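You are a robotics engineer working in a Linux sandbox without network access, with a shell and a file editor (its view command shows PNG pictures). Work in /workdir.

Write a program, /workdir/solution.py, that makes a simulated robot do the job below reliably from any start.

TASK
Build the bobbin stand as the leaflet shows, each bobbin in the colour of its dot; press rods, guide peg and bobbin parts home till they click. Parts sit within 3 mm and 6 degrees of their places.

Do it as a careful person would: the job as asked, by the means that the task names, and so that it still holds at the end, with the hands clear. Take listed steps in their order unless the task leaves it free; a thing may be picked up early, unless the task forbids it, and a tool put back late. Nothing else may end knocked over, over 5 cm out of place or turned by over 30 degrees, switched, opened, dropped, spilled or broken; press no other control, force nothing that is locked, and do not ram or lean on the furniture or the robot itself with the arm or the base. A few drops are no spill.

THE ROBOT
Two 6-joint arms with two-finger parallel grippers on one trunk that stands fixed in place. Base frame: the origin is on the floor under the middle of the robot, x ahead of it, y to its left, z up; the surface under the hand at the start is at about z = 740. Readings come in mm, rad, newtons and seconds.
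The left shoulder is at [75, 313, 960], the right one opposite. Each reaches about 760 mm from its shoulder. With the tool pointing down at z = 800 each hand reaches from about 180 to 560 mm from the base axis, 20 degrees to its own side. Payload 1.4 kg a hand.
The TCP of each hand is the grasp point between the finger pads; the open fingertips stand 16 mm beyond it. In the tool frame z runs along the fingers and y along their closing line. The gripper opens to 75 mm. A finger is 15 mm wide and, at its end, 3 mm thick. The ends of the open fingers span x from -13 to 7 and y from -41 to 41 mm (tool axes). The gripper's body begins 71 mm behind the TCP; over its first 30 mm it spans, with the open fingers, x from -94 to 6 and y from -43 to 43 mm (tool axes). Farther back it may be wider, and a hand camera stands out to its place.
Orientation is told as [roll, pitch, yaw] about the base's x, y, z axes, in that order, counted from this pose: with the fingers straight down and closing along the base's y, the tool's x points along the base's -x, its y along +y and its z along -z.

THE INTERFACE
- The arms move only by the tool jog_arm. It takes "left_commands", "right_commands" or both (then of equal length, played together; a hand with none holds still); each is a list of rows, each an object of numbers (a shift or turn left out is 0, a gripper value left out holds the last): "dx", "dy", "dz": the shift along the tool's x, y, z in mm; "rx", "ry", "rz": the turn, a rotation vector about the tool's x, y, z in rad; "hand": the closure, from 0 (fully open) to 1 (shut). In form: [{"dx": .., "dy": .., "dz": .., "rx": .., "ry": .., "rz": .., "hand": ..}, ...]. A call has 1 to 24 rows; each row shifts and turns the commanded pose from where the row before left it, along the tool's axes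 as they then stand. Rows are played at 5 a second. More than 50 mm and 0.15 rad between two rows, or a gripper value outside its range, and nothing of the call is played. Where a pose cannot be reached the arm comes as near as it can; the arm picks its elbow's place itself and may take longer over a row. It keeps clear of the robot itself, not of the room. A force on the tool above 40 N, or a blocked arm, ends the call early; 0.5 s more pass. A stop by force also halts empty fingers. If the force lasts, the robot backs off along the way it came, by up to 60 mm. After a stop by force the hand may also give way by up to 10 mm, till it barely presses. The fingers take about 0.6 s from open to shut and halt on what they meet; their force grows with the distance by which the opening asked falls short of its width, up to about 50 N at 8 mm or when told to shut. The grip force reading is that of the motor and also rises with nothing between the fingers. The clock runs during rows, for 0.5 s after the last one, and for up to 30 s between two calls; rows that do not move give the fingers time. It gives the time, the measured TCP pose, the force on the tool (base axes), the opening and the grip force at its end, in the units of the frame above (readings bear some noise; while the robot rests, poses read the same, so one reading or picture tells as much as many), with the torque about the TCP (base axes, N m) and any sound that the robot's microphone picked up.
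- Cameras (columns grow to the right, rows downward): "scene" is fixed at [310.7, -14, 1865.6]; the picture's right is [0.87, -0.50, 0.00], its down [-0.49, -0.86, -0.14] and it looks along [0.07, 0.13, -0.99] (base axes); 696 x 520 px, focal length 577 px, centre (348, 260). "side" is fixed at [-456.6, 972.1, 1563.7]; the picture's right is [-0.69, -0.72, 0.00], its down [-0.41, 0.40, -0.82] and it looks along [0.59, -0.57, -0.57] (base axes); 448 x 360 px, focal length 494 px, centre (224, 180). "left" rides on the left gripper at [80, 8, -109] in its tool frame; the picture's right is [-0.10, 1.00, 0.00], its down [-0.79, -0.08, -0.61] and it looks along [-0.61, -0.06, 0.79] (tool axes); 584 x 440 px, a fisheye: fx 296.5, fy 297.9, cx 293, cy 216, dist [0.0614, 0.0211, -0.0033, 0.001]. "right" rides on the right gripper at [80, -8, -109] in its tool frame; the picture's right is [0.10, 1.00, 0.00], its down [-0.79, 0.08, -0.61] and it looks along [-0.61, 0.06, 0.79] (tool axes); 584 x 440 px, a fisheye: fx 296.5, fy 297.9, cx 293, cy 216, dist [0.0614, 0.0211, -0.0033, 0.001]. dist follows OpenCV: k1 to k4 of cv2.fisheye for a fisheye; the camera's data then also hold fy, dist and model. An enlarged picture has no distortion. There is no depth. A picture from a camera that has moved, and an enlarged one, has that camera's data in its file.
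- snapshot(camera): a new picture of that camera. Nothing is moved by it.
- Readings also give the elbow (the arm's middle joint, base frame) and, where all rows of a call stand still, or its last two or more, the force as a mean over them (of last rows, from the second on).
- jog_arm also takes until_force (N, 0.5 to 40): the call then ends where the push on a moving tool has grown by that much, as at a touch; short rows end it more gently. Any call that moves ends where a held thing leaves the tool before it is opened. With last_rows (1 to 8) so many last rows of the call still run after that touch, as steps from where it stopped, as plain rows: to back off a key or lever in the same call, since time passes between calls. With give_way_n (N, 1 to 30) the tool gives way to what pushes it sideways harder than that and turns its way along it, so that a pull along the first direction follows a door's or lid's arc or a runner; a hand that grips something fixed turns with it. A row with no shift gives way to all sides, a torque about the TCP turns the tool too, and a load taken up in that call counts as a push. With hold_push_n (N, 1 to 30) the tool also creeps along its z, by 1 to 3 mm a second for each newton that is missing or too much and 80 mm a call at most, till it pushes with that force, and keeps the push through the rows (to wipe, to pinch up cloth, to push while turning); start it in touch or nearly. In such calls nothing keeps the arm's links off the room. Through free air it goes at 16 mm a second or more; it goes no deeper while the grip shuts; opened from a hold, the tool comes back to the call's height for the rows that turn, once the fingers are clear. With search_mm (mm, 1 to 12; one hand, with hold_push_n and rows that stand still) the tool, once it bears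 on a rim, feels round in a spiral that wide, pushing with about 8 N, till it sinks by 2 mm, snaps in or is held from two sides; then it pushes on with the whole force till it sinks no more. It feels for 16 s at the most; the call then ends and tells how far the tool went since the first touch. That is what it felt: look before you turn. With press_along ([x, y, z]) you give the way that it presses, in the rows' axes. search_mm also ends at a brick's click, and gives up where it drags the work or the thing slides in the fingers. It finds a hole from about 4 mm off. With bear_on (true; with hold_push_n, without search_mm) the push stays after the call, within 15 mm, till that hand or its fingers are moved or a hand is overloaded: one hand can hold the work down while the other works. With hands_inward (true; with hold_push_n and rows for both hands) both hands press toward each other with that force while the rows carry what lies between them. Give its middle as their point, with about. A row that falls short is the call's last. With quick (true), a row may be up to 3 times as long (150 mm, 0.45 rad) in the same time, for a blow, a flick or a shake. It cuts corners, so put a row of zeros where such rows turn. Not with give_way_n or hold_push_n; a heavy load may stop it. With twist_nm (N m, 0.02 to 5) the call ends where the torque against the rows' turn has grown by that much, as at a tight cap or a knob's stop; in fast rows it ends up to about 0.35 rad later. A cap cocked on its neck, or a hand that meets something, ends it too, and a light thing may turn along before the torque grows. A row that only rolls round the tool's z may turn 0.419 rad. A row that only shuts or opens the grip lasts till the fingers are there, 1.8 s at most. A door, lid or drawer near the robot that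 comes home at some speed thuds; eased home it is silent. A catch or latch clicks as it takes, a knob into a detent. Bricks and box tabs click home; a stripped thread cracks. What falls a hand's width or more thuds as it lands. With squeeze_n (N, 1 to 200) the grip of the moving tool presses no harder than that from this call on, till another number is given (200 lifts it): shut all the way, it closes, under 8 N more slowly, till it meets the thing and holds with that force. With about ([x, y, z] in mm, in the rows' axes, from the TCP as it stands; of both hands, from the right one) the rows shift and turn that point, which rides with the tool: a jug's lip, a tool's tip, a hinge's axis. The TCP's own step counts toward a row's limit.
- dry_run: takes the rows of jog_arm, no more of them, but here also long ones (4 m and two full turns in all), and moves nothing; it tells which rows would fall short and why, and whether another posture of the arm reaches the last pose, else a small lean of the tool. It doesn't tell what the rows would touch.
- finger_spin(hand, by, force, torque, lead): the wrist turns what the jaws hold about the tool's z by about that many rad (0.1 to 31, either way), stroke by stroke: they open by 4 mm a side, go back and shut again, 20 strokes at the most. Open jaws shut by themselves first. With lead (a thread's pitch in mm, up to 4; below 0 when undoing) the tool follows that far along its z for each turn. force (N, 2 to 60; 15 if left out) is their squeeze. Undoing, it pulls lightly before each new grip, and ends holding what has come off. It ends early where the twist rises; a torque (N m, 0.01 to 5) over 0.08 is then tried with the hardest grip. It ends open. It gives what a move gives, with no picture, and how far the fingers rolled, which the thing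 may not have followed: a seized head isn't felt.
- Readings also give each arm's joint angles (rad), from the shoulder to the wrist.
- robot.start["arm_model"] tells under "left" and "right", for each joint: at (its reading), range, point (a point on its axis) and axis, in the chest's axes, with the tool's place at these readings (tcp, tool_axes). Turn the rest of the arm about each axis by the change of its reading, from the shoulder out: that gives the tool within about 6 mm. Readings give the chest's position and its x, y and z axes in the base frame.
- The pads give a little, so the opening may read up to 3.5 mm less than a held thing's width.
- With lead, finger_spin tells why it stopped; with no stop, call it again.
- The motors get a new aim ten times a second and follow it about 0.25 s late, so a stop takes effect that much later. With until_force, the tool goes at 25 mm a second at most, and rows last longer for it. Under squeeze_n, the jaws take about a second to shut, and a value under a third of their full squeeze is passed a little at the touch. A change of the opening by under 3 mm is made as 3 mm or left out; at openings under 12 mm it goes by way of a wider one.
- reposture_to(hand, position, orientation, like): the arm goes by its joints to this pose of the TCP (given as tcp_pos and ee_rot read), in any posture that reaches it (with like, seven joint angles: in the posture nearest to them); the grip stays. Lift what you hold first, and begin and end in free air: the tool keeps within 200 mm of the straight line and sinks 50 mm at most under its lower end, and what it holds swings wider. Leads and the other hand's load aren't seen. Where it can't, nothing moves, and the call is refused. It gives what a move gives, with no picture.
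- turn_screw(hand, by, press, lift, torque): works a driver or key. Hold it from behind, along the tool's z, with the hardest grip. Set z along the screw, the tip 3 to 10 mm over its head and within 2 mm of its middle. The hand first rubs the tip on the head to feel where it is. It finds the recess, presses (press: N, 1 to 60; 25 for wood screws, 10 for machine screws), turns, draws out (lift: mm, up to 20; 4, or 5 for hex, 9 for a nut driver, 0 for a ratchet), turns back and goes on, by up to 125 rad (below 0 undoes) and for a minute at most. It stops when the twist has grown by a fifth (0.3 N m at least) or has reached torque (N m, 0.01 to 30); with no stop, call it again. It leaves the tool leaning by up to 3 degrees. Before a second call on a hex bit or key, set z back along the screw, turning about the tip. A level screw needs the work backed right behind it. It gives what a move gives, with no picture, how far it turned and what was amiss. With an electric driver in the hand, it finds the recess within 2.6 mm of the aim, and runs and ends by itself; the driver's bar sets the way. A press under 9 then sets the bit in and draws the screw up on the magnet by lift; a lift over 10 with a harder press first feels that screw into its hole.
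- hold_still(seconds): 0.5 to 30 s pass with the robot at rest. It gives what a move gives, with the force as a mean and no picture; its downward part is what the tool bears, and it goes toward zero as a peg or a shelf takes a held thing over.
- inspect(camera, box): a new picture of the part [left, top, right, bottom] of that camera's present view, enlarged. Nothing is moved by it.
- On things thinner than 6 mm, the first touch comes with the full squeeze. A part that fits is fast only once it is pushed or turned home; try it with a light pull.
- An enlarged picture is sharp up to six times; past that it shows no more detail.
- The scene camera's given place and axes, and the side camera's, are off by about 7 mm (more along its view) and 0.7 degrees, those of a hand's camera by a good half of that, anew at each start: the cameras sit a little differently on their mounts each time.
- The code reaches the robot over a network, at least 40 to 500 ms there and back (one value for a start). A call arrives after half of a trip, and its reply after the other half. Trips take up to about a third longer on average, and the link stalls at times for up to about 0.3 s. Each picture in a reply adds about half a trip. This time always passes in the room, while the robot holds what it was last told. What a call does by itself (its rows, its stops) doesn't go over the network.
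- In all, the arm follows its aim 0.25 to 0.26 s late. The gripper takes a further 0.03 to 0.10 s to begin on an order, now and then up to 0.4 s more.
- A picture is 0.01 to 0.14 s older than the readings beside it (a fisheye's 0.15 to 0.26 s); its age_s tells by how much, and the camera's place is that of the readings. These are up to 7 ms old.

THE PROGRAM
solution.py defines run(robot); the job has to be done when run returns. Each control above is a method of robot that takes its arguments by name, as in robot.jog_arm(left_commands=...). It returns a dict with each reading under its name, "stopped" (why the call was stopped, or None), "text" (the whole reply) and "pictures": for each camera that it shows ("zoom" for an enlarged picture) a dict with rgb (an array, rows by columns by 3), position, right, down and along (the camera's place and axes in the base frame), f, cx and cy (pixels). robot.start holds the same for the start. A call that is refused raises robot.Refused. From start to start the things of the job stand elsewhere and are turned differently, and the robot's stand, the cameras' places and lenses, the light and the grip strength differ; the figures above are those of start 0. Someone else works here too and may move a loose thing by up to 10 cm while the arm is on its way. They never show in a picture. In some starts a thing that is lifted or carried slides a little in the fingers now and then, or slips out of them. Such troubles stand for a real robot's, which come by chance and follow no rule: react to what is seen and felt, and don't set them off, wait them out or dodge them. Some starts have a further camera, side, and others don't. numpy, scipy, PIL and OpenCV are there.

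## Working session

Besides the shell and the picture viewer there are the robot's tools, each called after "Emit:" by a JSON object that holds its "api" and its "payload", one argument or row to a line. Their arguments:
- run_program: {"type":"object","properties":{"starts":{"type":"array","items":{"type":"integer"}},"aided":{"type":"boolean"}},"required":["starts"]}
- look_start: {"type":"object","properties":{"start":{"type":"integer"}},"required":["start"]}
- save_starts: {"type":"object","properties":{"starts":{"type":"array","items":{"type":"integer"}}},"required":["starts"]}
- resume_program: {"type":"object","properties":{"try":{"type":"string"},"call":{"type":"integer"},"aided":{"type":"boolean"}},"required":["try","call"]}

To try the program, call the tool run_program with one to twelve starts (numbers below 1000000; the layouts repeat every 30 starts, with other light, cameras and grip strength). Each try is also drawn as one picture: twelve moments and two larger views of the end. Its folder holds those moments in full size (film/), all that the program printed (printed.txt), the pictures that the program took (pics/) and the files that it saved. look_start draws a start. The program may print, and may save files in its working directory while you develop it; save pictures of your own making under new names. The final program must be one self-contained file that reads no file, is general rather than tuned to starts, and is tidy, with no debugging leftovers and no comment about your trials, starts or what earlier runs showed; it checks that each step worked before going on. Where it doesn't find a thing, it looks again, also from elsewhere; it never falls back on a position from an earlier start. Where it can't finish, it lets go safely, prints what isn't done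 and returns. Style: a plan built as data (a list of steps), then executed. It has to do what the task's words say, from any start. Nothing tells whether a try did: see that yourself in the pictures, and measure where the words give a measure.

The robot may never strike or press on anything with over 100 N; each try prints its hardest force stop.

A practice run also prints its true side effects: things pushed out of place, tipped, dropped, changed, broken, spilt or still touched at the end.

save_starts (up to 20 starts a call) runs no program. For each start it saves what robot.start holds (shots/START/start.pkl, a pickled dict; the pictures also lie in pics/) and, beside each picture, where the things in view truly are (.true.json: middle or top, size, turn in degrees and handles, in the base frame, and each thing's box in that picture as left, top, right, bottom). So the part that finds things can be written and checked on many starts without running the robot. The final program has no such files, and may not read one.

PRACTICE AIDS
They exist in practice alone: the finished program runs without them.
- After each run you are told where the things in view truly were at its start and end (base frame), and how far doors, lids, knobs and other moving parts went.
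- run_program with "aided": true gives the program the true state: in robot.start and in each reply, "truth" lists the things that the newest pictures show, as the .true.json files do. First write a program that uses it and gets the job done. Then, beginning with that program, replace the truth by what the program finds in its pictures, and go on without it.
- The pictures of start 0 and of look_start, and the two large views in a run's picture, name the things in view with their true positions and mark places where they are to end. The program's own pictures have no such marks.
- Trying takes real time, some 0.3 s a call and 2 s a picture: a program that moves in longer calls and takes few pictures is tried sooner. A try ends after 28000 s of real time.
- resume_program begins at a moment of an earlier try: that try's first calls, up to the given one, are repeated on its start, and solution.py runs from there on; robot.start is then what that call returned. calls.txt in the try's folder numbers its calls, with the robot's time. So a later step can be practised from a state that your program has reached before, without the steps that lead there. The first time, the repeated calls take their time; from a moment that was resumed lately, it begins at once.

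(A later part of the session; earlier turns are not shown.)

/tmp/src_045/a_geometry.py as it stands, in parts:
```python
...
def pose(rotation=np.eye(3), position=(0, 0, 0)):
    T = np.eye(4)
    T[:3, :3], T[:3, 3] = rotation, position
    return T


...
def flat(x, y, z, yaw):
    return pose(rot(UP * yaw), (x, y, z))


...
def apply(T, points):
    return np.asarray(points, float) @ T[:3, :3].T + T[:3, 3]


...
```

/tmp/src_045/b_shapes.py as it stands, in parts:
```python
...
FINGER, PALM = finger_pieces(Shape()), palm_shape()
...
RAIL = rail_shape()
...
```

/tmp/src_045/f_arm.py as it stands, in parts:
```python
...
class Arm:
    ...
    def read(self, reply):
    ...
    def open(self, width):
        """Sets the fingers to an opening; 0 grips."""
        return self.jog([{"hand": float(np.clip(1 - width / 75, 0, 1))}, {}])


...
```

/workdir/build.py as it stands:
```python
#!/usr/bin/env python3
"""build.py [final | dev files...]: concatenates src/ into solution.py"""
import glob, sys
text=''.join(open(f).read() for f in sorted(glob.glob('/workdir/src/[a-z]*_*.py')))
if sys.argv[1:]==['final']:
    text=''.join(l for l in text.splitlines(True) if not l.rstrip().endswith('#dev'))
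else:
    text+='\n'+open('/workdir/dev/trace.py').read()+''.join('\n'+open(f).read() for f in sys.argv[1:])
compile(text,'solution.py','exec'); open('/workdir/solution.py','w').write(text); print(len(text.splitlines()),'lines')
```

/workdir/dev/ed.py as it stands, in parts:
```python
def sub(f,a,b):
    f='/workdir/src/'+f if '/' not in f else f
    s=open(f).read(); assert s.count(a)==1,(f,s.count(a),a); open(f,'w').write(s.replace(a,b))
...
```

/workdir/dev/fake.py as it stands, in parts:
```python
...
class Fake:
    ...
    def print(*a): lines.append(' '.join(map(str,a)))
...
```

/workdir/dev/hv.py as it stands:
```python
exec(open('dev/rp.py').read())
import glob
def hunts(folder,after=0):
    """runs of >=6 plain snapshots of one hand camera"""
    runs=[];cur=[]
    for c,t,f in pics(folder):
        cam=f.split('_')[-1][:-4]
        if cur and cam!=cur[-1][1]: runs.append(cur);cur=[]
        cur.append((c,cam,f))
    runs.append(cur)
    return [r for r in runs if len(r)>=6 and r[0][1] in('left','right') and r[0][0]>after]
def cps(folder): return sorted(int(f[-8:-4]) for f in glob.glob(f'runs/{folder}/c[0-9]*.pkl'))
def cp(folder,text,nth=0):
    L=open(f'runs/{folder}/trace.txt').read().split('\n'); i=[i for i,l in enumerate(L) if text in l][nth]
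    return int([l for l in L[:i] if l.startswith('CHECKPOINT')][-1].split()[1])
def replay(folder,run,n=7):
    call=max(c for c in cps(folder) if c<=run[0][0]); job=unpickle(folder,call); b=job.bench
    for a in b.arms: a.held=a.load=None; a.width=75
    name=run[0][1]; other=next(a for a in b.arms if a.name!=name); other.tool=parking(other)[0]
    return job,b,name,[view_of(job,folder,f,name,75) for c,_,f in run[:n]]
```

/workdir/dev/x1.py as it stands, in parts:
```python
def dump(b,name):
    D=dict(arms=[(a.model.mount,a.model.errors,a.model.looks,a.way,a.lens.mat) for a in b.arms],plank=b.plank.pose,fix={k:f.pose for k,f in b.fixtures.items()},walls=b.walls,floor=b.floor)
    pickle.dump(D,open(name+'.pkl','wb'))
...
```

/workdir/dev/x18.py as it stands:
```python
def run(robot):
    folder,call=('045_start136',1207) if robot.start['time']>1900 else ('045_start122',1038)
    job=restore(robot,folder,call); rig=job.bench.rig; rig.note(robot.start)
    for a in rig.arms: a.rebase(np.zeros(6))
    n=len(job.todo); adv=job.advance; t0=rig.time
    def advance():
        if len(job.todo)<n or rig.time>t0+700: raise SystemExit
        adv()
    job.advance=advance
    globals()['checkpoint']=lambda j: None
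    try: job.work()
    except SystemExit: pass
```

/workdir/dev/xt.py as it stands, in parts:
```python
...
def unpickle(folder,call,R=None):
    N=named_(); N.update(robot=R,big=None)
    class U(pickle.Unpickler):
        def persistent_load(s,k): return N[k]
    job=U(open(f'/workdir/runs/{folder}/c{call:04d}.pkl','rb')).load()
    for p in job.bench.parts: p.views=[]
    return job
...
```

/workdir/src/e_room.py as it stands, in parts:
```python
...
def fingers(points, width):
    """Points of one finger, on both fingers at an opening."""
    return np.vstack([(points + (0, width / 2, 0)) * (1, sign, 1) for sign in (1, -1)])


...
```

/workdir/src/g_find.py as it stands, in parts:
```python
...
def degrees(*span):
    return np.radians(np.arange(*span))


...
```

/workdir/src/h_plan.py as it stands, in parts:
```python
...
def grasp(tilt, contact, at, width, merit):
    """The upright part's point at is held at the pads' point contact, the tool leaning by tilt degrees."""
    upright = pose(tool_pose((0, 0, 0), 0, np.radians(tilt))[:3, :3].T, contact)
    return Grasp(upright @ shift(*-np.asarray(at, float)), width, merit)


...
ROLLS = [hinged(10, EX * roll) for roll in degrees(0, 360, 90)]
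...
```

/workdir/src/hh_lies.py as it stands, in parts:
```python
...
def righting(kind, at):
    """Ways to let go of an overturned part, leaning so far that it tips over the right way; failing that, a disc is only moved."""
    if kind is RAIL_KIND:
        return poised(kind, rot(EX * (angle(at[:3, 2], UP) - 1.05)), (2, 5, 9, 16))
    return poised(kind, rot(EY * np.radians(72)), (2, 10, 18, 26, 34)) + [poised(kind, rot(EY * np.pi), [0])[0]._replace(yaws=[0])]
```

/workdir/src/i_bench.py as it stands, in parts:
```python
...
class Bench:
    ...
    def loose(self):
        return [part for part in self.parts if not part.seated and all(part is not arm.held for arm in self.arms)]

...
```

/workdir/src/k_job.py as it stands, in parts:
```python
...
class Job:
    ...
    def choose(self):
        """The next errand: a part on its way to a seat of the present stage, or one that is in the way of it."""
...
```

View /tmp/s.png

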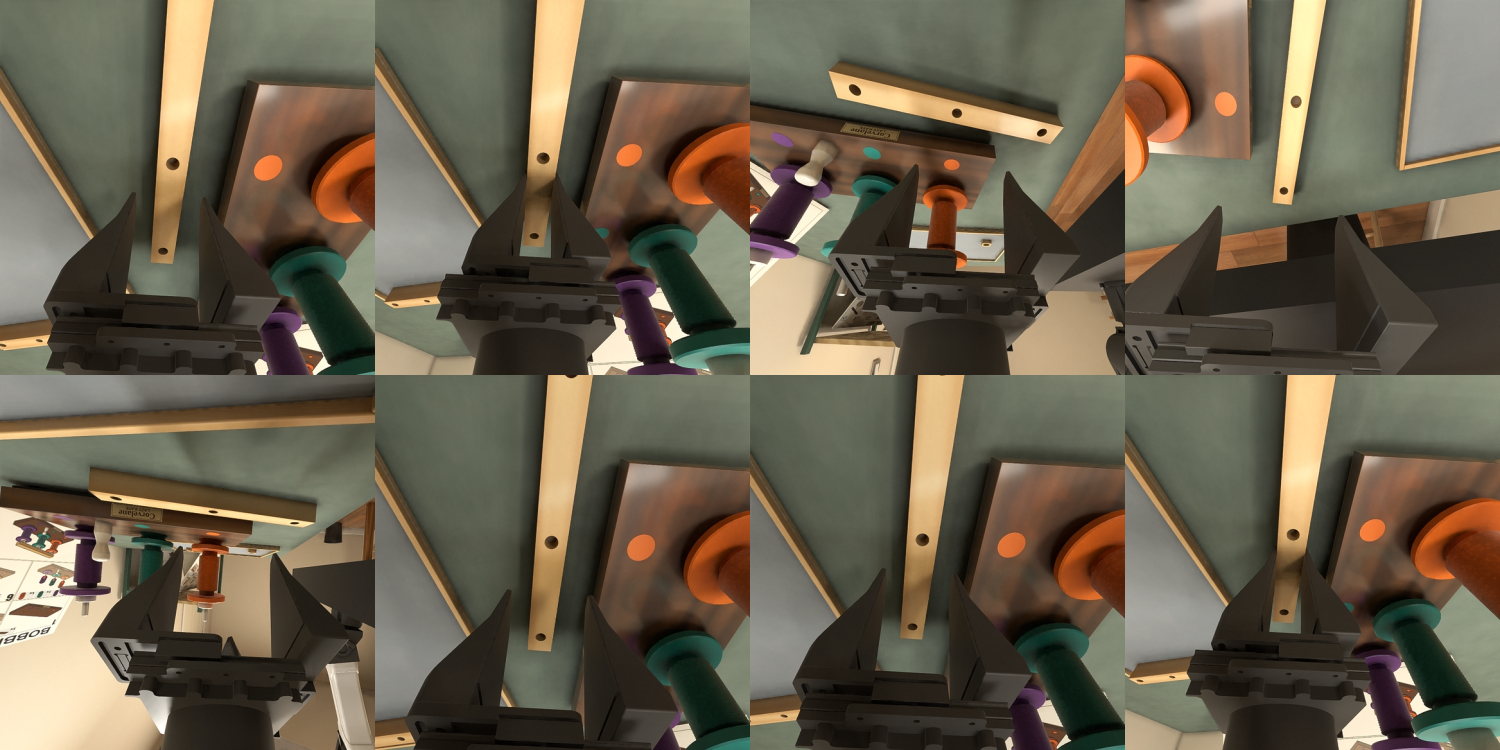

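```bash
cd /workdir && grep -n -E "^FINGER|^PALM" -A3 src/b_shapes.py | cut -c1-200; cat > dev/t87.py <<'E'
exec(open('dev/hv.py').read())
job=unpickle('045_start136',1207); b=job.bench; b.hunt=lambda *a: None
part=next(p for p in b.loose()); part.lost=False; part.pose=flat(306,8,740,np.radians(161))@ROLLS[2]
st,part,m=job.choose(); T=m.place.tool
print(m.arm.name,m.score,'lean',np.degrees(np.arcsin(T[2,1])),'open',m.place.opening,'lowest',apply(m.target.pose,RAIL.corners)[:,2].min(),'up',m.target.pose[:3,2],m.target.pose[:3,3])
print('finger low',[apply(T,fingers(FINGER.corners,w))[:,2].min() for w in (22,m.place.opening)],'palm',apply(T,PALM.corners)[:,2].min())
print(T.round(2)); print((T@m.grasp.pose).round(2))
E
python dev/t87.py; grep -A14 "^feel 0.97 181 \[-0.21" runs/046_start136/trace.txt | cut -c1-150
```

```text
171:FINGER, PALM = finger_pieces(Shape()), palm_shape()
172-PLANK = plank_shape()
173-DISC_TRAY = tray_shape()
174-CORE_TRAY = tray_shape().box((-92, 106, 6), (92, 134, 30))
left -6.577316696828939 lean -60.160568488736416 open 36 lowest 751.0 up [ 0.   -0.87 -0.5 ] [ 340.   -221.33  770.49]
finger low [np.float64(753.8710118500269), np.float64(747.7990492708689)] palm 762.6991793621311
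[[  -0.97    0.      0.26  338.9 ]
 [  -0.22    0.5    -0.84 -214.16]
 [  -0.13   -0.87   -0.48  774.61]
 [   0.      0.      0.      1.  ]]
[[   1.      0.      0.    340.  ]
 [   0.     -0.5    -0.87 -221.33]
 [   0.      0.87   -0.5   770.49]
 [   0.      0.      0.      1.  ]]
feel 0.97 181 [-0.21 -0.32 -0.52 -0.48  0.03 -0.19]
   pic 35
  followed [ 0.  3. -3. -8. -9.  6.]
plank 0.99 168
  plank moved by 1.97
  followed [-1. -7.  4. -1. -1.  2.]
  followed [-1.  1.  3. -0. -5. -1.]
  followed [ 0. -3.  3. -5. -1. -5.]
  followed [ 1.  2. -3.  3.  7.  3.]
  followed [-3. -0. -3.  1. -6. -7.]
  followed [ 1.  5. -5.  5.  3. -0.]
  followed [-2.  5. -9.  9. -2.  6.]
tray 1.15 0.82 388.0 -216.0 270.0
  guess rail 0.95 0.92 [305.94   7.58 749.59] 
  guess rail 0.95 0.65 [278.1   17.33 749.08] spare
```

```bash
cd /workdir && python - <<'E'
exec(open('dev/ed.py').read())
sub('src/hh_lies.py','- 1.05)), (2, 5, 9, 16))','- 1.05)), [-4])')
sub('src/hh_lies.py','''    """Ways to let go of an overturned part, leaning so far that it tips over the right way; failing that, a disc is only moved."""
''','''    """Ways to let go of an overturned part, leaning so far that it tips over the right way.

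    The rail has to bear on its edge for that. A disc that cannot be leant so far is only moved.
    """
''')
E
python dev/t87.py; sed -i 's/t0+700/t0+520/' dev/x18.py; ./build.py dev/xt.py dev/x18.py
```

```text
left -7.077296877553689 lean -60.160568488736416 open 30 lowest 742.0 up [ 0.   -0.87 -0.5 ] [ 340.   -221.33  761.49]
finger low [np.float64(744.8710118500269), np.float64(741.4013189476509)] palm 753.6991793621311
[[  -0.97    0.      0.26  338.9 ]
 [  -0.22    0.5    -0.84 -214.16]
 [  -0.13   -0.87   -0.48  765.61]
 [   0.      0.      0.      1.  ]]
[[   1.      0.      0.    340.  ]
 [   0.     -0.5    -0.87 -221.33]
 [   0.      0.87   -0.5   761.49]
 [   0.      0.      0.      1.  ]]
2516 lines
```

Emit:
{"api": "resume_program", "payload": {
  "try": "045_start136",
  "call": 1207
}}

```text
start 136: the program ran to its end; ended at 2367 s after 194 calls; force stops 0; side effects: none; picture: runs/047_start136/film.png
truly, at the start (base frame, mm): bobbin stand plank middle [430.0, 83.0, 755.0], turned -17.0 degrees; orange bobbin whorl middle [278.0, 522.0, 760.0], turned 159.0 degrees; teal bobbin whorl middle [525.0, 336.0, 760.0], turned 171.0 degrees; purple bobbin whorl middle [414.0, 519.0, 760.0], turned 147.0 degrees; beech top rail middle [427.0, -212.0, 756.0], turned -90.0 degrees; white guide peg middle [553.0, -309.0, 758.0], turned -161.0 degrees; steel bobbin rod middle [521.0, -131.0, 820.0], turned -90.0 degrees; orange bobbin core middle [284.0, -262.0, 763.0], turned -11.0 degrees; orange bobbin end middle [309.0, 421.0, 761.0], turned -75.0 degrees; steel bobbin rod middle [522.0, -181.0, 820.0], turned -90.0 degrees; teal bobbin core middle [476.0, -220.0, 762.0], turned -46.0 degrees; teal bobbin end middle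 [544.0, 500.0, 761.0], turned 94.0 degrees; steel bobbin rod middle [522.0, -231.0, 820.0], turned -90.0 degrees; purple bobbin core middle [381.0, -219.0, 763.0], turned 155.0 degrees; purple bobbin end middle [387.0, 359.0, 761.0], turned 69.0 degrees; bobbin core tray middle [402.0, -212.0, 755.0], turned -90.0 degrees
truly, at the end (base frame, mm): bobbin stand plank middle [429.0, 82.0, 755.0], turned -17.0 degrees; orange bobbin whorl middle [350.0, 123.0, 784.0], turned -3.0 degrees; teal bobbin whorl middle [434.0, 98.0, 784.0], turned -9.0 degrees; purple bobbin whorl middle [518.0, 72.0, 784.0], turned 152.0 degrees; beech top rail middle [434.0, 97.0, 898.0], turned 163.0 degrees; white guide peg middle [460.0, 31.0, 787.0], turned -147.0 degrees; steel bobbin rod middle [434.0, 98.0, 826.0], turned -47.0 degrees; orange bobbin core middle [350.0, 123.0, 823.0], turned -57.0 degrees; orange bobbin end middle [350.0, 123.0, 863.0], turned -145.0 degrees; steel bobbin rod middle [349.0, 123.0, 826.0], turned -37.0 degrees; teal bobbin core middle [434.0, 98.0, 823.0], turned -62.0 degrees; teal bobbin end middle [434.0, 98.0, 863.0], turned 21.0 degrees; steel bobbin rod middle [518.0, 72.0, 826.0], turned -67.0 degrees; purple bobbin core middle [518.0, 72.0, 823.0], turned -18.0 degrees; purple bobbin end middle [518.0, 72.0, 863.0], turned 66.0 degrees; bobbin stand leaflet middle [720.0, 6.0, 873.0], turned -85.0 degrees
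seated rail False 2366
```

```bash
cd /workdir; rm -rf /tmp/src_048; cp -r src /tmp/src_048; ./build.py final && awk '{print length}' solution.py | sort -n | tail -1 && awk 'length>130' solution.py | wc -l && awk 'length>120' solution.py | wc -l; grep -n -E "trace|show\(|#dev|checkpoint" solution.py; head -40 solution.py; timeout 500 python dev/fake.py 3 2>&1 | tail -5
```

```text
2401 lines
148
9
72
"""Builds the bobbin stand. Lengths are in mm, angles in rad, poses are 4x4 matrices."""
import base64
import contextlib
import copy
import functools
import itertools
import re
from collections import namedtuple

import cv2
import numpy as np
from scipy.spatial import ConvexHull
from scipy.spatial.distance import cdist
from scipy.spatial.transform import Rotation

# ------------------------------------------------------------------ geometry

EX, EY, UP = np.eye(3)
TABLE, TRAY, PLANK_TOP = 740.0, 746.0, 770.0
norm = np.linalg.norm


def unit(v):
    v = np.asarray(v, float)
    return v / np.maximum(norm(v, axis=-1, keepdims=True), 1e-12)


def rot(vector):
    return cv2.Rodrigues(np.asarray(vector, float))[0]


def pose(rotation=np.eye(3), position=(0, 0, 0)):
    T = np.eye(4)
    T[:3, :3], T[:3, 3] = rotation, position
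    return T


def shift(x, y, z):
    return pose(position=(x, y, z))

3 cpu 99 t 707 jogs 364 todo 0 watch 32 [-1.3 -0.8  0.4] []
```

```bash
cd /workdir && for f in src/*.py; do awk -v f=$f 'length>126 && !/#dev$/ {print f":"NR": "$0}' $f; done
```

```text
src/b_shapes.py:183:        .turned((5.4, 38.9), (8.9, 51.4), (8.9, 56.5), (7.3, 59.3), (4, 60.7), (1, 61)).circles((3.2, 0), (4.4, 1.4), (8.9, 12.9)))
src/b_shapes.py:188: CORE = (Shape().turned((11.5, 0), (12, 0.5), (12, 69.5), (11.5, 70)).turned((15.9, 8), (16.55, 8.7), (16.55, 61.3), (15.9, 62))
src/c_vision.py:137:                 movers = [(i, 1)] * (i < len(free)) + [(len(free) + k, -1) for k, (group, _) in enumerate(loose) if view in group]
src/e_room.py:58:         """Postures from start to goal that keep margin mm of slack, or None; near its ends, a way may be pinch mm tighter than there.
src/f_arm.py:13:     """The robot with both arms, whose state follows every reply. The arms keep berth mm more from each other than from things."""
src/g_find.py:49:             "beech": ramp(hot + yellow, 0.12, 0.3) * ramp(yellow, 0.02, 0.12) * ramp(red, 0.55, 0.4) * ramp(bright, -0.3, 0.1),
src/g_find.py:153:     """The probe, or one that has slid along its axis from the pose at if that finds more edges and a greater share of them."""
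src/gg_yarn.py:11:     "dSSHtsIZa752/8reSfkcYgEyAYKFPJzcQDjgexTOO4FtdjGhZCRjPMZ3k5kCAsj6H/88Cw80bFp3NQAZx4VqYAKgMMBW/y/jl6+ncghMKCAYLi1Qkjj7MZK+")
src/h_plan.py:59:     contacts = [(tilt, np.array([3.5 if tilt > 25 else 1.0, 0, 13])) for tilt in (-35, -25, -15, 0, 15, 25, 35, 42, 49, 55, 62)]
src/h_plan.py:108:         paths = np.stack([shift(0, 0, up) @ tools for up in lifts] + [tools @ shift(0, 0, -BACK_OFF * k) for k in (0.5, 1)], 1)
src/h_plan.py:124:                         slack = self.clutter.slack(arm.model, T, hold.width if 0 < k < len(lifts) else opening, enough=slack, graze=9)
src/hh_lies.py:10:     END_KIND: [Lie(np.eye(4), [0], [(None, 762, DISC_FACE, 0.75), (None, 762, AROUND_DISC, -0.8), ("white", 774, HUB, 0.35)])],
src/hh_lies.py:15:                    [("ivory", 756, np.r_[patch(4, 5, 2, 2, (-11, 0)), patch(3, 5, 2, 2, (23, 0)), patch(6, 2, 3, 2, (6, 0))], 1),
src/hh_lies.py:17:     RAIL_KIND: [Lie(np.eye(4), degrees(0, 180, 2), [("beech", 762, patch(101, 7, 14, 2), 1), ("beech", 762, patch(95, 20, 10, 2), -0.6),
src/hh_lies.py:27: # How a part may also come to lie after a fall: a disc on its rim, the peg or a rod on an end, a long part across other things.
src/hh_lies.py:28: ON_RIM = Lie(shift(-DISC_MIDDLE, 0, 30) @ ON_SIDE, degrees(0, 180, 10), [(None, 774, patch(1, 22, 2, 7), 1), (None, 774, border(27, 40, 4, 4), -1)])
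src/hh_lies.py:35: TUMBLED = [hinged(DISC_MIDDLE, (x, y, 0)) @ hinged(DISC_MIDDLE, EX * flip) for flip in (0, np.pi) for x, y in [(0, 0), *ring(0.45, n=6)]]
src/hh_lies.py:46:     return [Lie(shift(0, 0, up - apply(at, kind.shape.corners)[:, 2].min()) @ at, degrees(0, 360, 40), None) for up in heights]
src/hh_lies.py:56:     return poised(kind, rot(EY * np.radians(72)), (2, 10, 18, 26, 34)) + [poised(kind, rot(EY * np.pi), [0])[0]._replace(yaws=[0])]
src/i_bench.py:202:         hopes = 2 * np.abs(unit(sight[:, :2]) @ unit(holder.tool[:2, 1])) - norm(sight, axis=1) / 300 - np.abs(unit(sight)[:, 2])
src/i_bench.py:363:                     scored += [(score, Part(kind, colour, at @ v)) for v in VARIANTS[kind][:None if odd else 1] if score > 0.5]
src/i_bench.py:393:         looks = [(arm.look(), arm.look(box)) for _ in itertools.islice(self.side_views(arm, part), 2 + (part.kind is RAIL_KIND))]
src/i_bench.py:414:             if clutter.slack(arm.model, tools[i], arm.width, enough=20) < 20 or not in_sight(arm, tools[i], side, self.standing(part)).all():
src/i_bench.py:492:         align(views, [*stand, probe], [(group, spread(0.7, 0.15)) for group in groups.values()], reaches=(16, 6, 3, 2), search=True)
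src/i_bench.py:499:             arm.update(group[0].camera @ inv(arm.tool @ arm.model.mount) @ arm.fix if found and probe.match > 0.45 else UNFIXED)
src/j_hands.py:92:         probes = [self.probe(arm.tool @ shift(x, 0, z) @ hinged(10, EY * turn) @ arm.load.pose, 5, 6) for x, z, turn in shifts]
src/j_hands.py:206:             arm.settle(self.tool(height + 2.5, aside), 1.0 if height == self.gates[0] else 1.8, apply(arm.load.pose, self.feet))
src/j_hands.py:262:             if any(leeway(model.rough(T)) < 0.08 or clutter.slack(model, T, self.arm.width + 14, enough=2) < 1 for T in tools):
src/j_hands.py:277:         self.bench.make_room(arm, *(self.about(way * turn) @ self.tool(0) for turn in np.linspace(-back, max(ahead - back, 0), 5)))
src/j_hands.py:338:             arm.straight(shift(0, 0, (0 if deep else top + 15) - self.height()) @ arm.tool, step=5, until_force=8 if deep else 15)
```

```bash
cd /workdir && cat > dev/wrap.py <<'E'
import tokenize,io,glob,ast
LIM=120
def once(src,skip):
    lines=src.split('\n'); stack=[]; cands={}; prev=None
    for t in tokenize.generate_tokens(io.StringIO(src).readline):
        r=t.start[0]; L=lines[r-1] if r<=len(lines) else ''
        if stack and prev and prev.end[0]==r and len(L)>LIM and not L.endswith('#dev') and t.type not in(tokenize.NL,tokenize.COMMENT):
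            kind=0 if t.string=='for' else 0.3 if prev.string==',' and not stack[-1][1] else 0.2 if t.string=='if' and stack[-1][2] else 0.6 if t.string in('+','-','or','and') and L[t.start[1]-1]==' ' and L[t.end[1]]==' ' else None
            if kind is not None:
                a,b=L[:t.start[1]].rstrip(),' '*stack[-1][0]+L[t.start[1]:]
                if len(a)<=LIM and len(b)<=LIM and len(b.strip())>12: cands.setdefault(r,[]).append((len(stack)+kind+abs(len(a)-len(b))/400,a,b))
        if t.type==tokenize.OP and t.string in '([{': stack.append([t.end[1],False,False])
        elif t.type==tokenize.OP and t.string in ')]}': stack.pop()
        elif stack and t.string=='for': stack[-1][1]=stack[-1][2]=True
        elif stack and t.string=='in': stack[-1][1]=False
        prev=t
    for r in sorted(cands,reverse=True):
        _,a,b=min(cands[r]); lines[r-1:r]=[a,b]; print(a);print(b)
    return '\n'.join(lines)
for f in sorted(glob.glob('src/*.py')):
    s=open(f).read(); n=once(s,0); assert ast.dump(ast.parse(s))==ast.dump(ast.parse(n)); open(f,'w').write(n)
E
python dev/wrap.py; echo ======; for f in src/*.py; do awk -v f=$f 'length>120 && !/#dev$/ {print f":"NR": "$0}' $f; done
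```

```text
CORE = (Shape().turned((11.5, 0), (12, 0.5), (12, 69.5), (11.5, 70)).turned((15.9, 8), (16.55, 8.7),
                                                                            (16.55, 61.3), (15.9, 62))
       .turned((5.4, 38.9), (8.9, 51.4), (8.9, 56.5), (7.3, 59.3), (4, 60.7), (1, 61)).circles((3.2, 0), (4.4, 1.4),
                                                                                               (8.9, 12.9)))
                movers = [(i, 1)] * (i < len(free)) + [(len(free) + k, -1)
                                                       for k, (group, _) in enumerate(loose) if view in group]
            self.wish, self.lead = (np.mean(wishes[row - 1:row + 1], 0),
                                    leads[row]) if shortfall else (wishes[-1], leads[-1])
        links = [Body(Shape().hull((axis[:, None] + BALL).reshape(-1, 3)), np.eye(4))
                 for axis in self.model.links(self.q)]
RACK_TEMPLATE = [("beech", 768.0, patch(86, 8, 12, 2, (0, 120)), 0.4)] + [(*row[:3], row[3] * 0.6)
                                                                          for row in RIM_TEMPLATE]
PLANK_TEMPLATE = [("walnut", PLANK_TOP, border(128, 53, 10, 4), 0.5),
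                  ("walnut", PLANK_TOP, border(147, 72, 10, 4), -0.5)]
                share = lit * view.shows(pixels) * np.minimum(view.focal[0] / distance,
                                                              1) * (rays[..., 2] / distance) ** 4
            "beech": ramp(hot + yellow, 0.12, 0.3) * ramp(yellow, 0.02, 0.12) * ramp(red, 0.55,
                                                                                     0.4) * ramp(bright, -0.3, 0.1),
YARN = cv2.resize(np.unpackbits(np.frombuffer(base64.b64decode(YARN_SPOTS), np.uint8)).reshape(72, 40)
                  - 0.5, (208, 360))
        moves = [Move(self.holds[i][1].merit + picks[i].score + places[i].score,
                      *self.holds[i], picks[i], places[i], target)
                    score -= ramp(self.bench.room_to_press(arm, tools[i], hold.pose[:3, 3],
                                                           0.85 * spot.force), 3, -15) * 2
                        slack = self.clutter.slack(arm.model, T, hold.width if 0 < k < len(lifts) else opening,
                                                   enough=slack, graze=9)
        paths = np.stack([shift(0, 0, up) @ tools for up in lifts]
                         + [tools @ shift(0, 0, -BACK_OFF * k) for k in (0.5, 1)], 1)
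CORE_GRASPS += [grasp(t, (0, 0, z), UP * h, 33, -1 - (z + h) / 50)
                for t in (-75, 80, 90) for z in (6, 11) for h in (35, 56)]
ROD_GRASPS = [grasp(t, (0, 0, 4), UP * h, 8, -h / 150 - ((t - 35) / 60) ** 2)
              for t in TILTS for h in (60, 80, 105, 130)]
    contacts = [(tilt, np.array([3.5 if tilt > 25 else 1.0, 0, 13]))
                for tilt in (-35, -25, -15, 0, 15, 25, 35, 42, 49, 55, 62)]
    return [Grasp(pose(rot(EX * a), contact) @ shift(0, 0, -length / 2), length, merit)
            for a in (np.pi / 2, -np.pi / 2)]
    return poised(kind, rot(EY * np.radians(72)),
                  (2, 10, 18, 26, 34)) + [poised(kind, rot(EY * np.pi), [0])[0]._replace(yaws=[0])]
    return [Lie(shift(0, 0, up - apply(at, kind.shape.corners)[:, 2].min()) @ at, degrees(0, 360, 40), None)
            for up in heights]
    ROD_KIND: [np.eye(4),
               *(hinged(74 + 74 * np.sign(pitch), EY * pitch) for pitch in (-0.3, -0.18, -0.07, 0.07, 0.18, 0.3))]}
TUMBLED = [hinged(DISC_MIDDLE, (x, y, 0)) @ hinged(DISC_MIDDLE, EX * flip)
           for flip in (0, np.pi) for x, y in [(0, 0), *ring(0.45, n=6)]]
            ROD_KIND: [ROD_ON_END, raised(*LIES[ROD_KIND], 26)],
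            RAIL_KIND: [raised(*LIES[RAIL_KIND], up) for up in (13, 26)]}
ON_RIM = Lie(shift(-DISC_MIDDLE, 0, 30) @ ON_SIDE, degrees(0, 180, 10),
             [(None, 774, patch(1, 22, 2, 7), 1), (None, 774, border(27, 40, 4, 4), -1)])
    return Lie(shift(0, 0, up) @ lie.pose, lie.yaws,
               [(what, height + up, *rest) for what, height, *rest in lie.template])
    RAIL_KIND: [Lie(np.eye(4), degrees(0, 180, 2),
                    [("beech", 762, patch(101, 7, 14, 2), 1), ("beech", 762, patch(95, 20, 10, 2), -0.6),
                   [("ivory", 756,
                     np.r_[patch(4, 5, 2, 2, (-11, 0)), patch(3, 5, 2, 2, (23, 0)), patch(6, 2, 3, 2, (6, 0))], 1),
                    [(None, 762, np.r_[patch(22, 11, 5, 3), patch(31, 6, 2, 2)], 1),
                     (None, 762, border(41, 23, 6, 3), -1)])],
    END_KIND: [Lie(np.eye(4), [0],
                   [(None, 762, DISC_FACE, 0.75), (None, 762, AROUND_DISC, -0.8), ("white", 774, HUB, 0.35)])],
    WHORL_KIND: [Lie(np.eye(4), [0],
                     [(None, 762, DISC_FACE, 1), (None, 762, AROUND_DISC, -0.8), ("white", 774, HUB, -0.7)])],
            arm.update(group[0].camera @ inv(arm.tool @ arm.model.mount) @ arm.fix if found
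                       and probe.match > 0.45 else UNFIXED)
        align(views, [*stand, probe], [(group, spread(0.7, 0.15)) for group in groups.values()],
              reaches=(16, 6, 3, 2), search=True)
            align(group[:1], [*stand, probe], [(group, latitude)],
                  reaches=(14 if arm.fix is UNFIXED else 6, 4), search=True)
            if clutter.slack(arm.model, tools[i], arm.width, enough=20) < 20 or not in_sight(arm, tools[i], side,
                                                                                             self.standing(part)).all():
        costs = 3 * (unit(sight) @ axis) ** 2 + norm(sight,
                                                     axis=1) / 200 - 0.5 * np.abs(unit(sight)[:, 2]) + 0.2 * effort
            align(views, [probe, *covers], [([view], spread(0.8, 0.2)) for view in views[1:]],
                  (reach, 6, 3), search=True)
        looks = [(arm.look(), arm.look(box))
                 for _ in itertools.islice(self.side_views(arm, part), 2 + (part.kind is RAIL_KIND))]
        box, covers = part.middle + 1.25 * (apply(part.pose, part.shape.corners)
                                            - part.middle), still(self.standing(part))
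            guess.spread = guess.kind.probe(guess.pose, (4, 4, 3),
                                            {PEG_KIND: 10, ROD_KIND: 2}.get(guess.kind, 5)).spread
                    scored += [(score, Part(kind, colour, at @ v))
                               for v in VARIANTS[kind][:None if odd else 1] if score > 0.5]
        self.fixtures["leaflet"] = Body(LEAFLET,
                                        flat(x - 5, y, TABLE, yaw) if score > 0.5 else shift(x0 + 165, y0, TABLE))
            plank = self.plank and self.align_plank(view, self.plank.pose,
                                                    covers=sum((a.bulk() for a in self.arms), []))
        holds = [(holder,
                  Grasp(holder.load.pose, holder.width + 1, 0))] if holder else itertools.product(self.arms, grasps)
        effort = np.max([norm(spots - column(side)[:2], axis=1) for side in SIDES.values()],
                        0) - 3 * np.minimum(room, 80)
        return [b for b in (self.plank, *self.fixtures.values(), *self.parts)
                if b not in without and b.pose is not None]
            arm.straight(shift(0, 0, (0 if deep else top + 15) - self.height()) @ arm.tool,
                         step=5, until_force=8 if deep else 15)
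        self.bench.make_room(arm, *(self.about(way * turn) @ self.tool(0)
                                    for turn in np.linspace(-back, max(ahead - back, 0), 5)))
            if any(leeway(model.rough(T)) < 0.08 or clutter.slack(model, T, self.arm.width + 14, enough=2) < 1
                   for T in tools):
            arm.settle(self.tool(height + 2.5, aside), 1.0 if height == self.gates[0] else 1.8,
                       apply(arm.load.pose, self.feet))
            if self.height() < height + 4 or not self.arm.straight(self.tool(height), step=12,
                                                                   until_force=12)["stopped"]:
        points = np.array([mouth + side * across + up * UP for mouth in mouths
                           for side in (-1, 1) for up in (2, 12, 24)])
        probes = [self.probe(arm.tool @ shift(x, 0, z) @ hinged(10, EY * turn) @ arm.load.pose, 5, 6)
                  for x, z, turn in shifts]
        best = slid([view], self.arm.held.kind,
                    max(probes, key=lambda probe: probe.match - 0.08 * probes.index(probe)), at)
        return Guide(hand, step,
                     min(self.seat(step).pose @ step.kind.turns, key=lambda T: norm(T[:3, :3] - near[:3, :3])))
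        stage = sorted((s for s in self.todo if s.kind is kind),
                       key=lambda s: -norm(self.seat(s).pose[:3, 3] - column(side)))
======
src/e_room.py:16:     """The room (mm) between points and an arm with its load, beyond the safety margins; told between least and enough."""
src/e_room.py:58:         """Postures from start to goal that keep margin mm of slack, or None; near its ends, a way may be pinch mm tighter than there.
src/f_arm.py:13:     """The robot with both arms, whose state follows every reply. The arms keep berth mm more from each other than from things."""
src/g_find.py:157:     """The probe, or one that has slid along its axis from the pose at if that finds more edges and a greater share of them."""
src/gg_yarn.py:8:     "s8FyckfeH5rs7BUo73/MJIiJMBHPT5eHQzJxcAIQ+ZPcfT8I/i+f4cSGJwBIPmOAMZyLvP55FNgYU8znYVsSR8t/ZfA9OEUCLeJZHbpOpYXKj0CC/mYwAAgC"
src/gg_yarn.py:9:     "Z0HX+f8RwCxQALdaOc+bzzttj41Z7Xcwf5Dh18hwMABAhzAmdEBzg8/fjx3fwKG6xngFgVB8A38ATI2ACH4P4an4aKcwaaOF8lOuHuOJjRJKO2V09vVezWYB"
src/gg_yarn.py:10:     "NY3wi+g/ARKL7so1h3kzIf4CAJCMQu3fjzDKGEZi1ruScPljOSiNlkMlTM2euINiwD1MzJefC6T6mTfSlhHwCOo9JSH8aCH8TmGHuEYFIyDK2hrLvU4J8JzX"
src/gg_yarn.py:11:     "dSSHtsIZa752/8reSfkcYgEyAYKFPJzcQDjgexTOO4FtdjGhZCRjPMZ3k5kCAsj6H/88Cw80bFp3NQAZx4VqYAKgMMBW/y/jl6+ncghMKCAYLi1Qkjj7MZK+")
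src/h_plan.py:17:     lift is how far it has to rise straight up from where it lies, and play is how freely it may roll, pitch and yaw there.
src/hh_lies.py:33: # How a part may also come to lie after a fall: a disc on its rim, the peg or a rod on an end, a long part across other things.
src/i_bench.py:56:     """What is known of the table, and the moves and looks that keep it known. flops are poses of a tool that did not work."""
src/i_bench.py:201:         """Puts the hand where it sees the points beside the other hand, which is at the first of the poses it passes."""
src/i_bench.py:205:         hopes = 2 * np.abs(unit(sight[:, :2]) @ unit(holder.tool[:2, 1])) - norm(sight, axis=1) / 300 - np.abs(unit(sight)[:, 2])
src/i_bench.py:244:         """Looks for the plank from above, moving the arms aside if it is not seen in its place; tells whether it has moved.
src/j_hands.py:251:         """Pushes the part home with a growing force and eases off again; when probing, only if it stands proud at first."""
src/j_hands.py:299:         """Threads the part and presses it home. A keyed part that sinks in without a click is turned till its key takes."""
src/k_job.py:126:         """The planned stance at the target, or a new one after a setback, if the part has slid or if the target has moved."""
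```

```bash
cd /workdir && cat dev/ed.py; grep -n -B1 -A3 -E "^(CORE|PEG) = " src/b_shapes.py; cat src/gg_yarn.py | cut -c1-130; grep -n -A3 "RAIL_KIND: \[Lie" src/hh_lies.py;  sed -n 56,61p src/e_room.py; sed -n 243,248p src/i_bench.py
```

```text
def sub(f,a,b):
    f='/workdir/src/'+f if '/' not in f else f
    s=open(f).read(); assert s.count(a)==1,(f,s.count(a),a); open(f,'w').write(s.replace(a,b))
def block(f,first,upto,new):
    f='/workdir/src/'+f; s=open(f).read(); a=s.index(first); b=s.index(upto,a+1) if upto else len(s); open(f,'w').write(s[:a]+new+s[b:])
181-ROD = Shape().turned((3, 0), (4, 1), (4, 147), (3, 148)).circles((3, 0), (3, 148))
182:PEG = (Shape().turned((3.2, 0), (4.4, 1.4), (4.4, 12.9)).turned((8.9, 12.9), (8.9, 27), (5.4, 38.9))
183-       .turned((5.4, 38.9), (8.9, 51.4), (8.9, 56.5), (7.3, 59.3), (4, 60.7), (1, 61)).circles((3.2, 0), (4.4, 1.4),
184-                                                                                               (8.9, 12.9)))
185-WHORL = (disc(Shape()).turned((20, 0), (20, 4), (17, 10)).turned((7.8, 18), (7.8, 26.8), (6.6, 28))
--
188-       .circles((6.6, 0), (12.2, 18), (12.2, 29), (5.4, 30)))
189:CORE = (Shape().turned((11.5, 0), (12, 0.5), (12, 69.5), (11.5, 70)).turned((15.9, 8), (16.55, 8.7),
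190-                                                                            (16.55, 61.3), (15.9, 62))
191-        .circles((12, 0.5), (8.6, 0), (15.9, 8), (15.9, 62), (12, 69.5), (8.6, 70)))


# -------------------------------------------------- which way up a core is

# A core takes its end only at the top. Its outline is the same either way up, but the faint mottle
# of its yarn is not. These are the light and dark spots of the yarn, 72 around by 40 from foot to top.
YARN_SPOTS = (
    "s8FyckfeH5rs7BUo73/MJIiJMBHPT5eHQzJxcAIQ+ZPcfT8I/i+f4cSGJwBIPmOAMZyLvP55FNgYU8znYVsSR8t/ZfA9OEUCLeJZHbpOpYXKj0CC/mYwAAgC"
    "Z0HX+f8RwCxQALdaOc+bzzttj41Z7Xcwf5Dh18hwMABAhzAmdEBzg8/fjx3fwKG6xngFgVB8A38ATI2ACH4P4an4aKcwaaOF8lOuHuOJjRJKO2V09vVezWYB"
    "NY3wi+g/ARKL7so1h3kzIf4CAJCMQu3fjzDKGEZi1ruScPljOSiNlkMlTM2euINiwD1MzJefC6T6mTfSlhHwCOo9JSH8aCH8TmGHuEYFIyDK2hrLvU4J8JzX"
    "dSSHtsIZa752/8reSfkcYgEyAYKFPJzcQDjgexTOO4FtdjGhZCRjPMZ3k5kCAsj6H/88Cw80bFp3NQAZx4VqYAKgMMBW/y/jl6+ncghMKCAYLi1Qkjj7MZK+")
YARN = cv2.resize(np.unpackbits(np.frombuffer(base64.b64decode(YARN_SPOTS), np.uint8)).reshape(72, 40)
                  - 0.5, (208, 360))


def blur(image, width):
    return cv2.GaussianBlur(image, (0, 0), width)


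def yarn_likeness(view, at):
    """How clearly (in standard deviations) a view shows the mottle of a core with the pose at, whatever its spin."""
    eye = apply(inv(at), view.camera[:3, 3])
    around, up = np.meshgrid(heading(eye) + degrees(-60, 60, 1), np.arange(9.125, 61, 0.25), indexing="ij")
    pixels = view.project(apply(at, np.dstack([16.2 * np.cos(around), 16.2 * np.sin(around), up])))
    shade = np.log(view.sample(view.rgb, pixels).sum(-1) + 10)
    mottle = blur(shade, 1.4) - blur(shade, 4)
    mottle -= cv2.blur(mottle, (1, 31))
    mottle *= view.shows(pixels) / (blur(mottle ** 2, 8) + 0.012 ** 2)
    likeness = np.fft.irfft2(np.fft.rfft2(YARN) * np.fft.rfft2(mottle, YARN.shape).conj(), YARN.shape)
    return likeness[:, np.arange(-12, 13)].max() / (likeness.std() + 1e-9)
21:    RAIL_KIND: [Lie(np.eye(4), degrees(0, 180, 2),
22-                    [("beech", 762, patch(101, 7, 14, 2), 1), ("beech", 762, patch(95, 20, 10, 2), -0.6),
23-                                                    ("beech", 762, patch(113, 5, 2, 2), -0.4)])],
24-    ROD_KIND: [Lie(shift(-74, 0, 4) @ ON_SIDE, degrees(0, 180, 2), [("steel", 748, patch(70, 1.5, 14, 2), 1),

    def route(self, model, start, goal, width, load, margin, pinch):
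        """Postures from start to goal that keep margin mm of slack, or None; near its ends, a way may be pinch mm tighter than there.

        Branches grow from both ends, mostly upwards and backwards, until two of them can be joined.
        """
    def find_plank(self):
        """Looks for the plank from above, moving the arms aside if it is not seen in its place; tells whether it has moved.

        The plank's size at first sight sets the height of the camera right.
        """
        for arm in (None, *sorted(self.arms, key=lambda arm: abs(arm.tool[1, 3]))):
```

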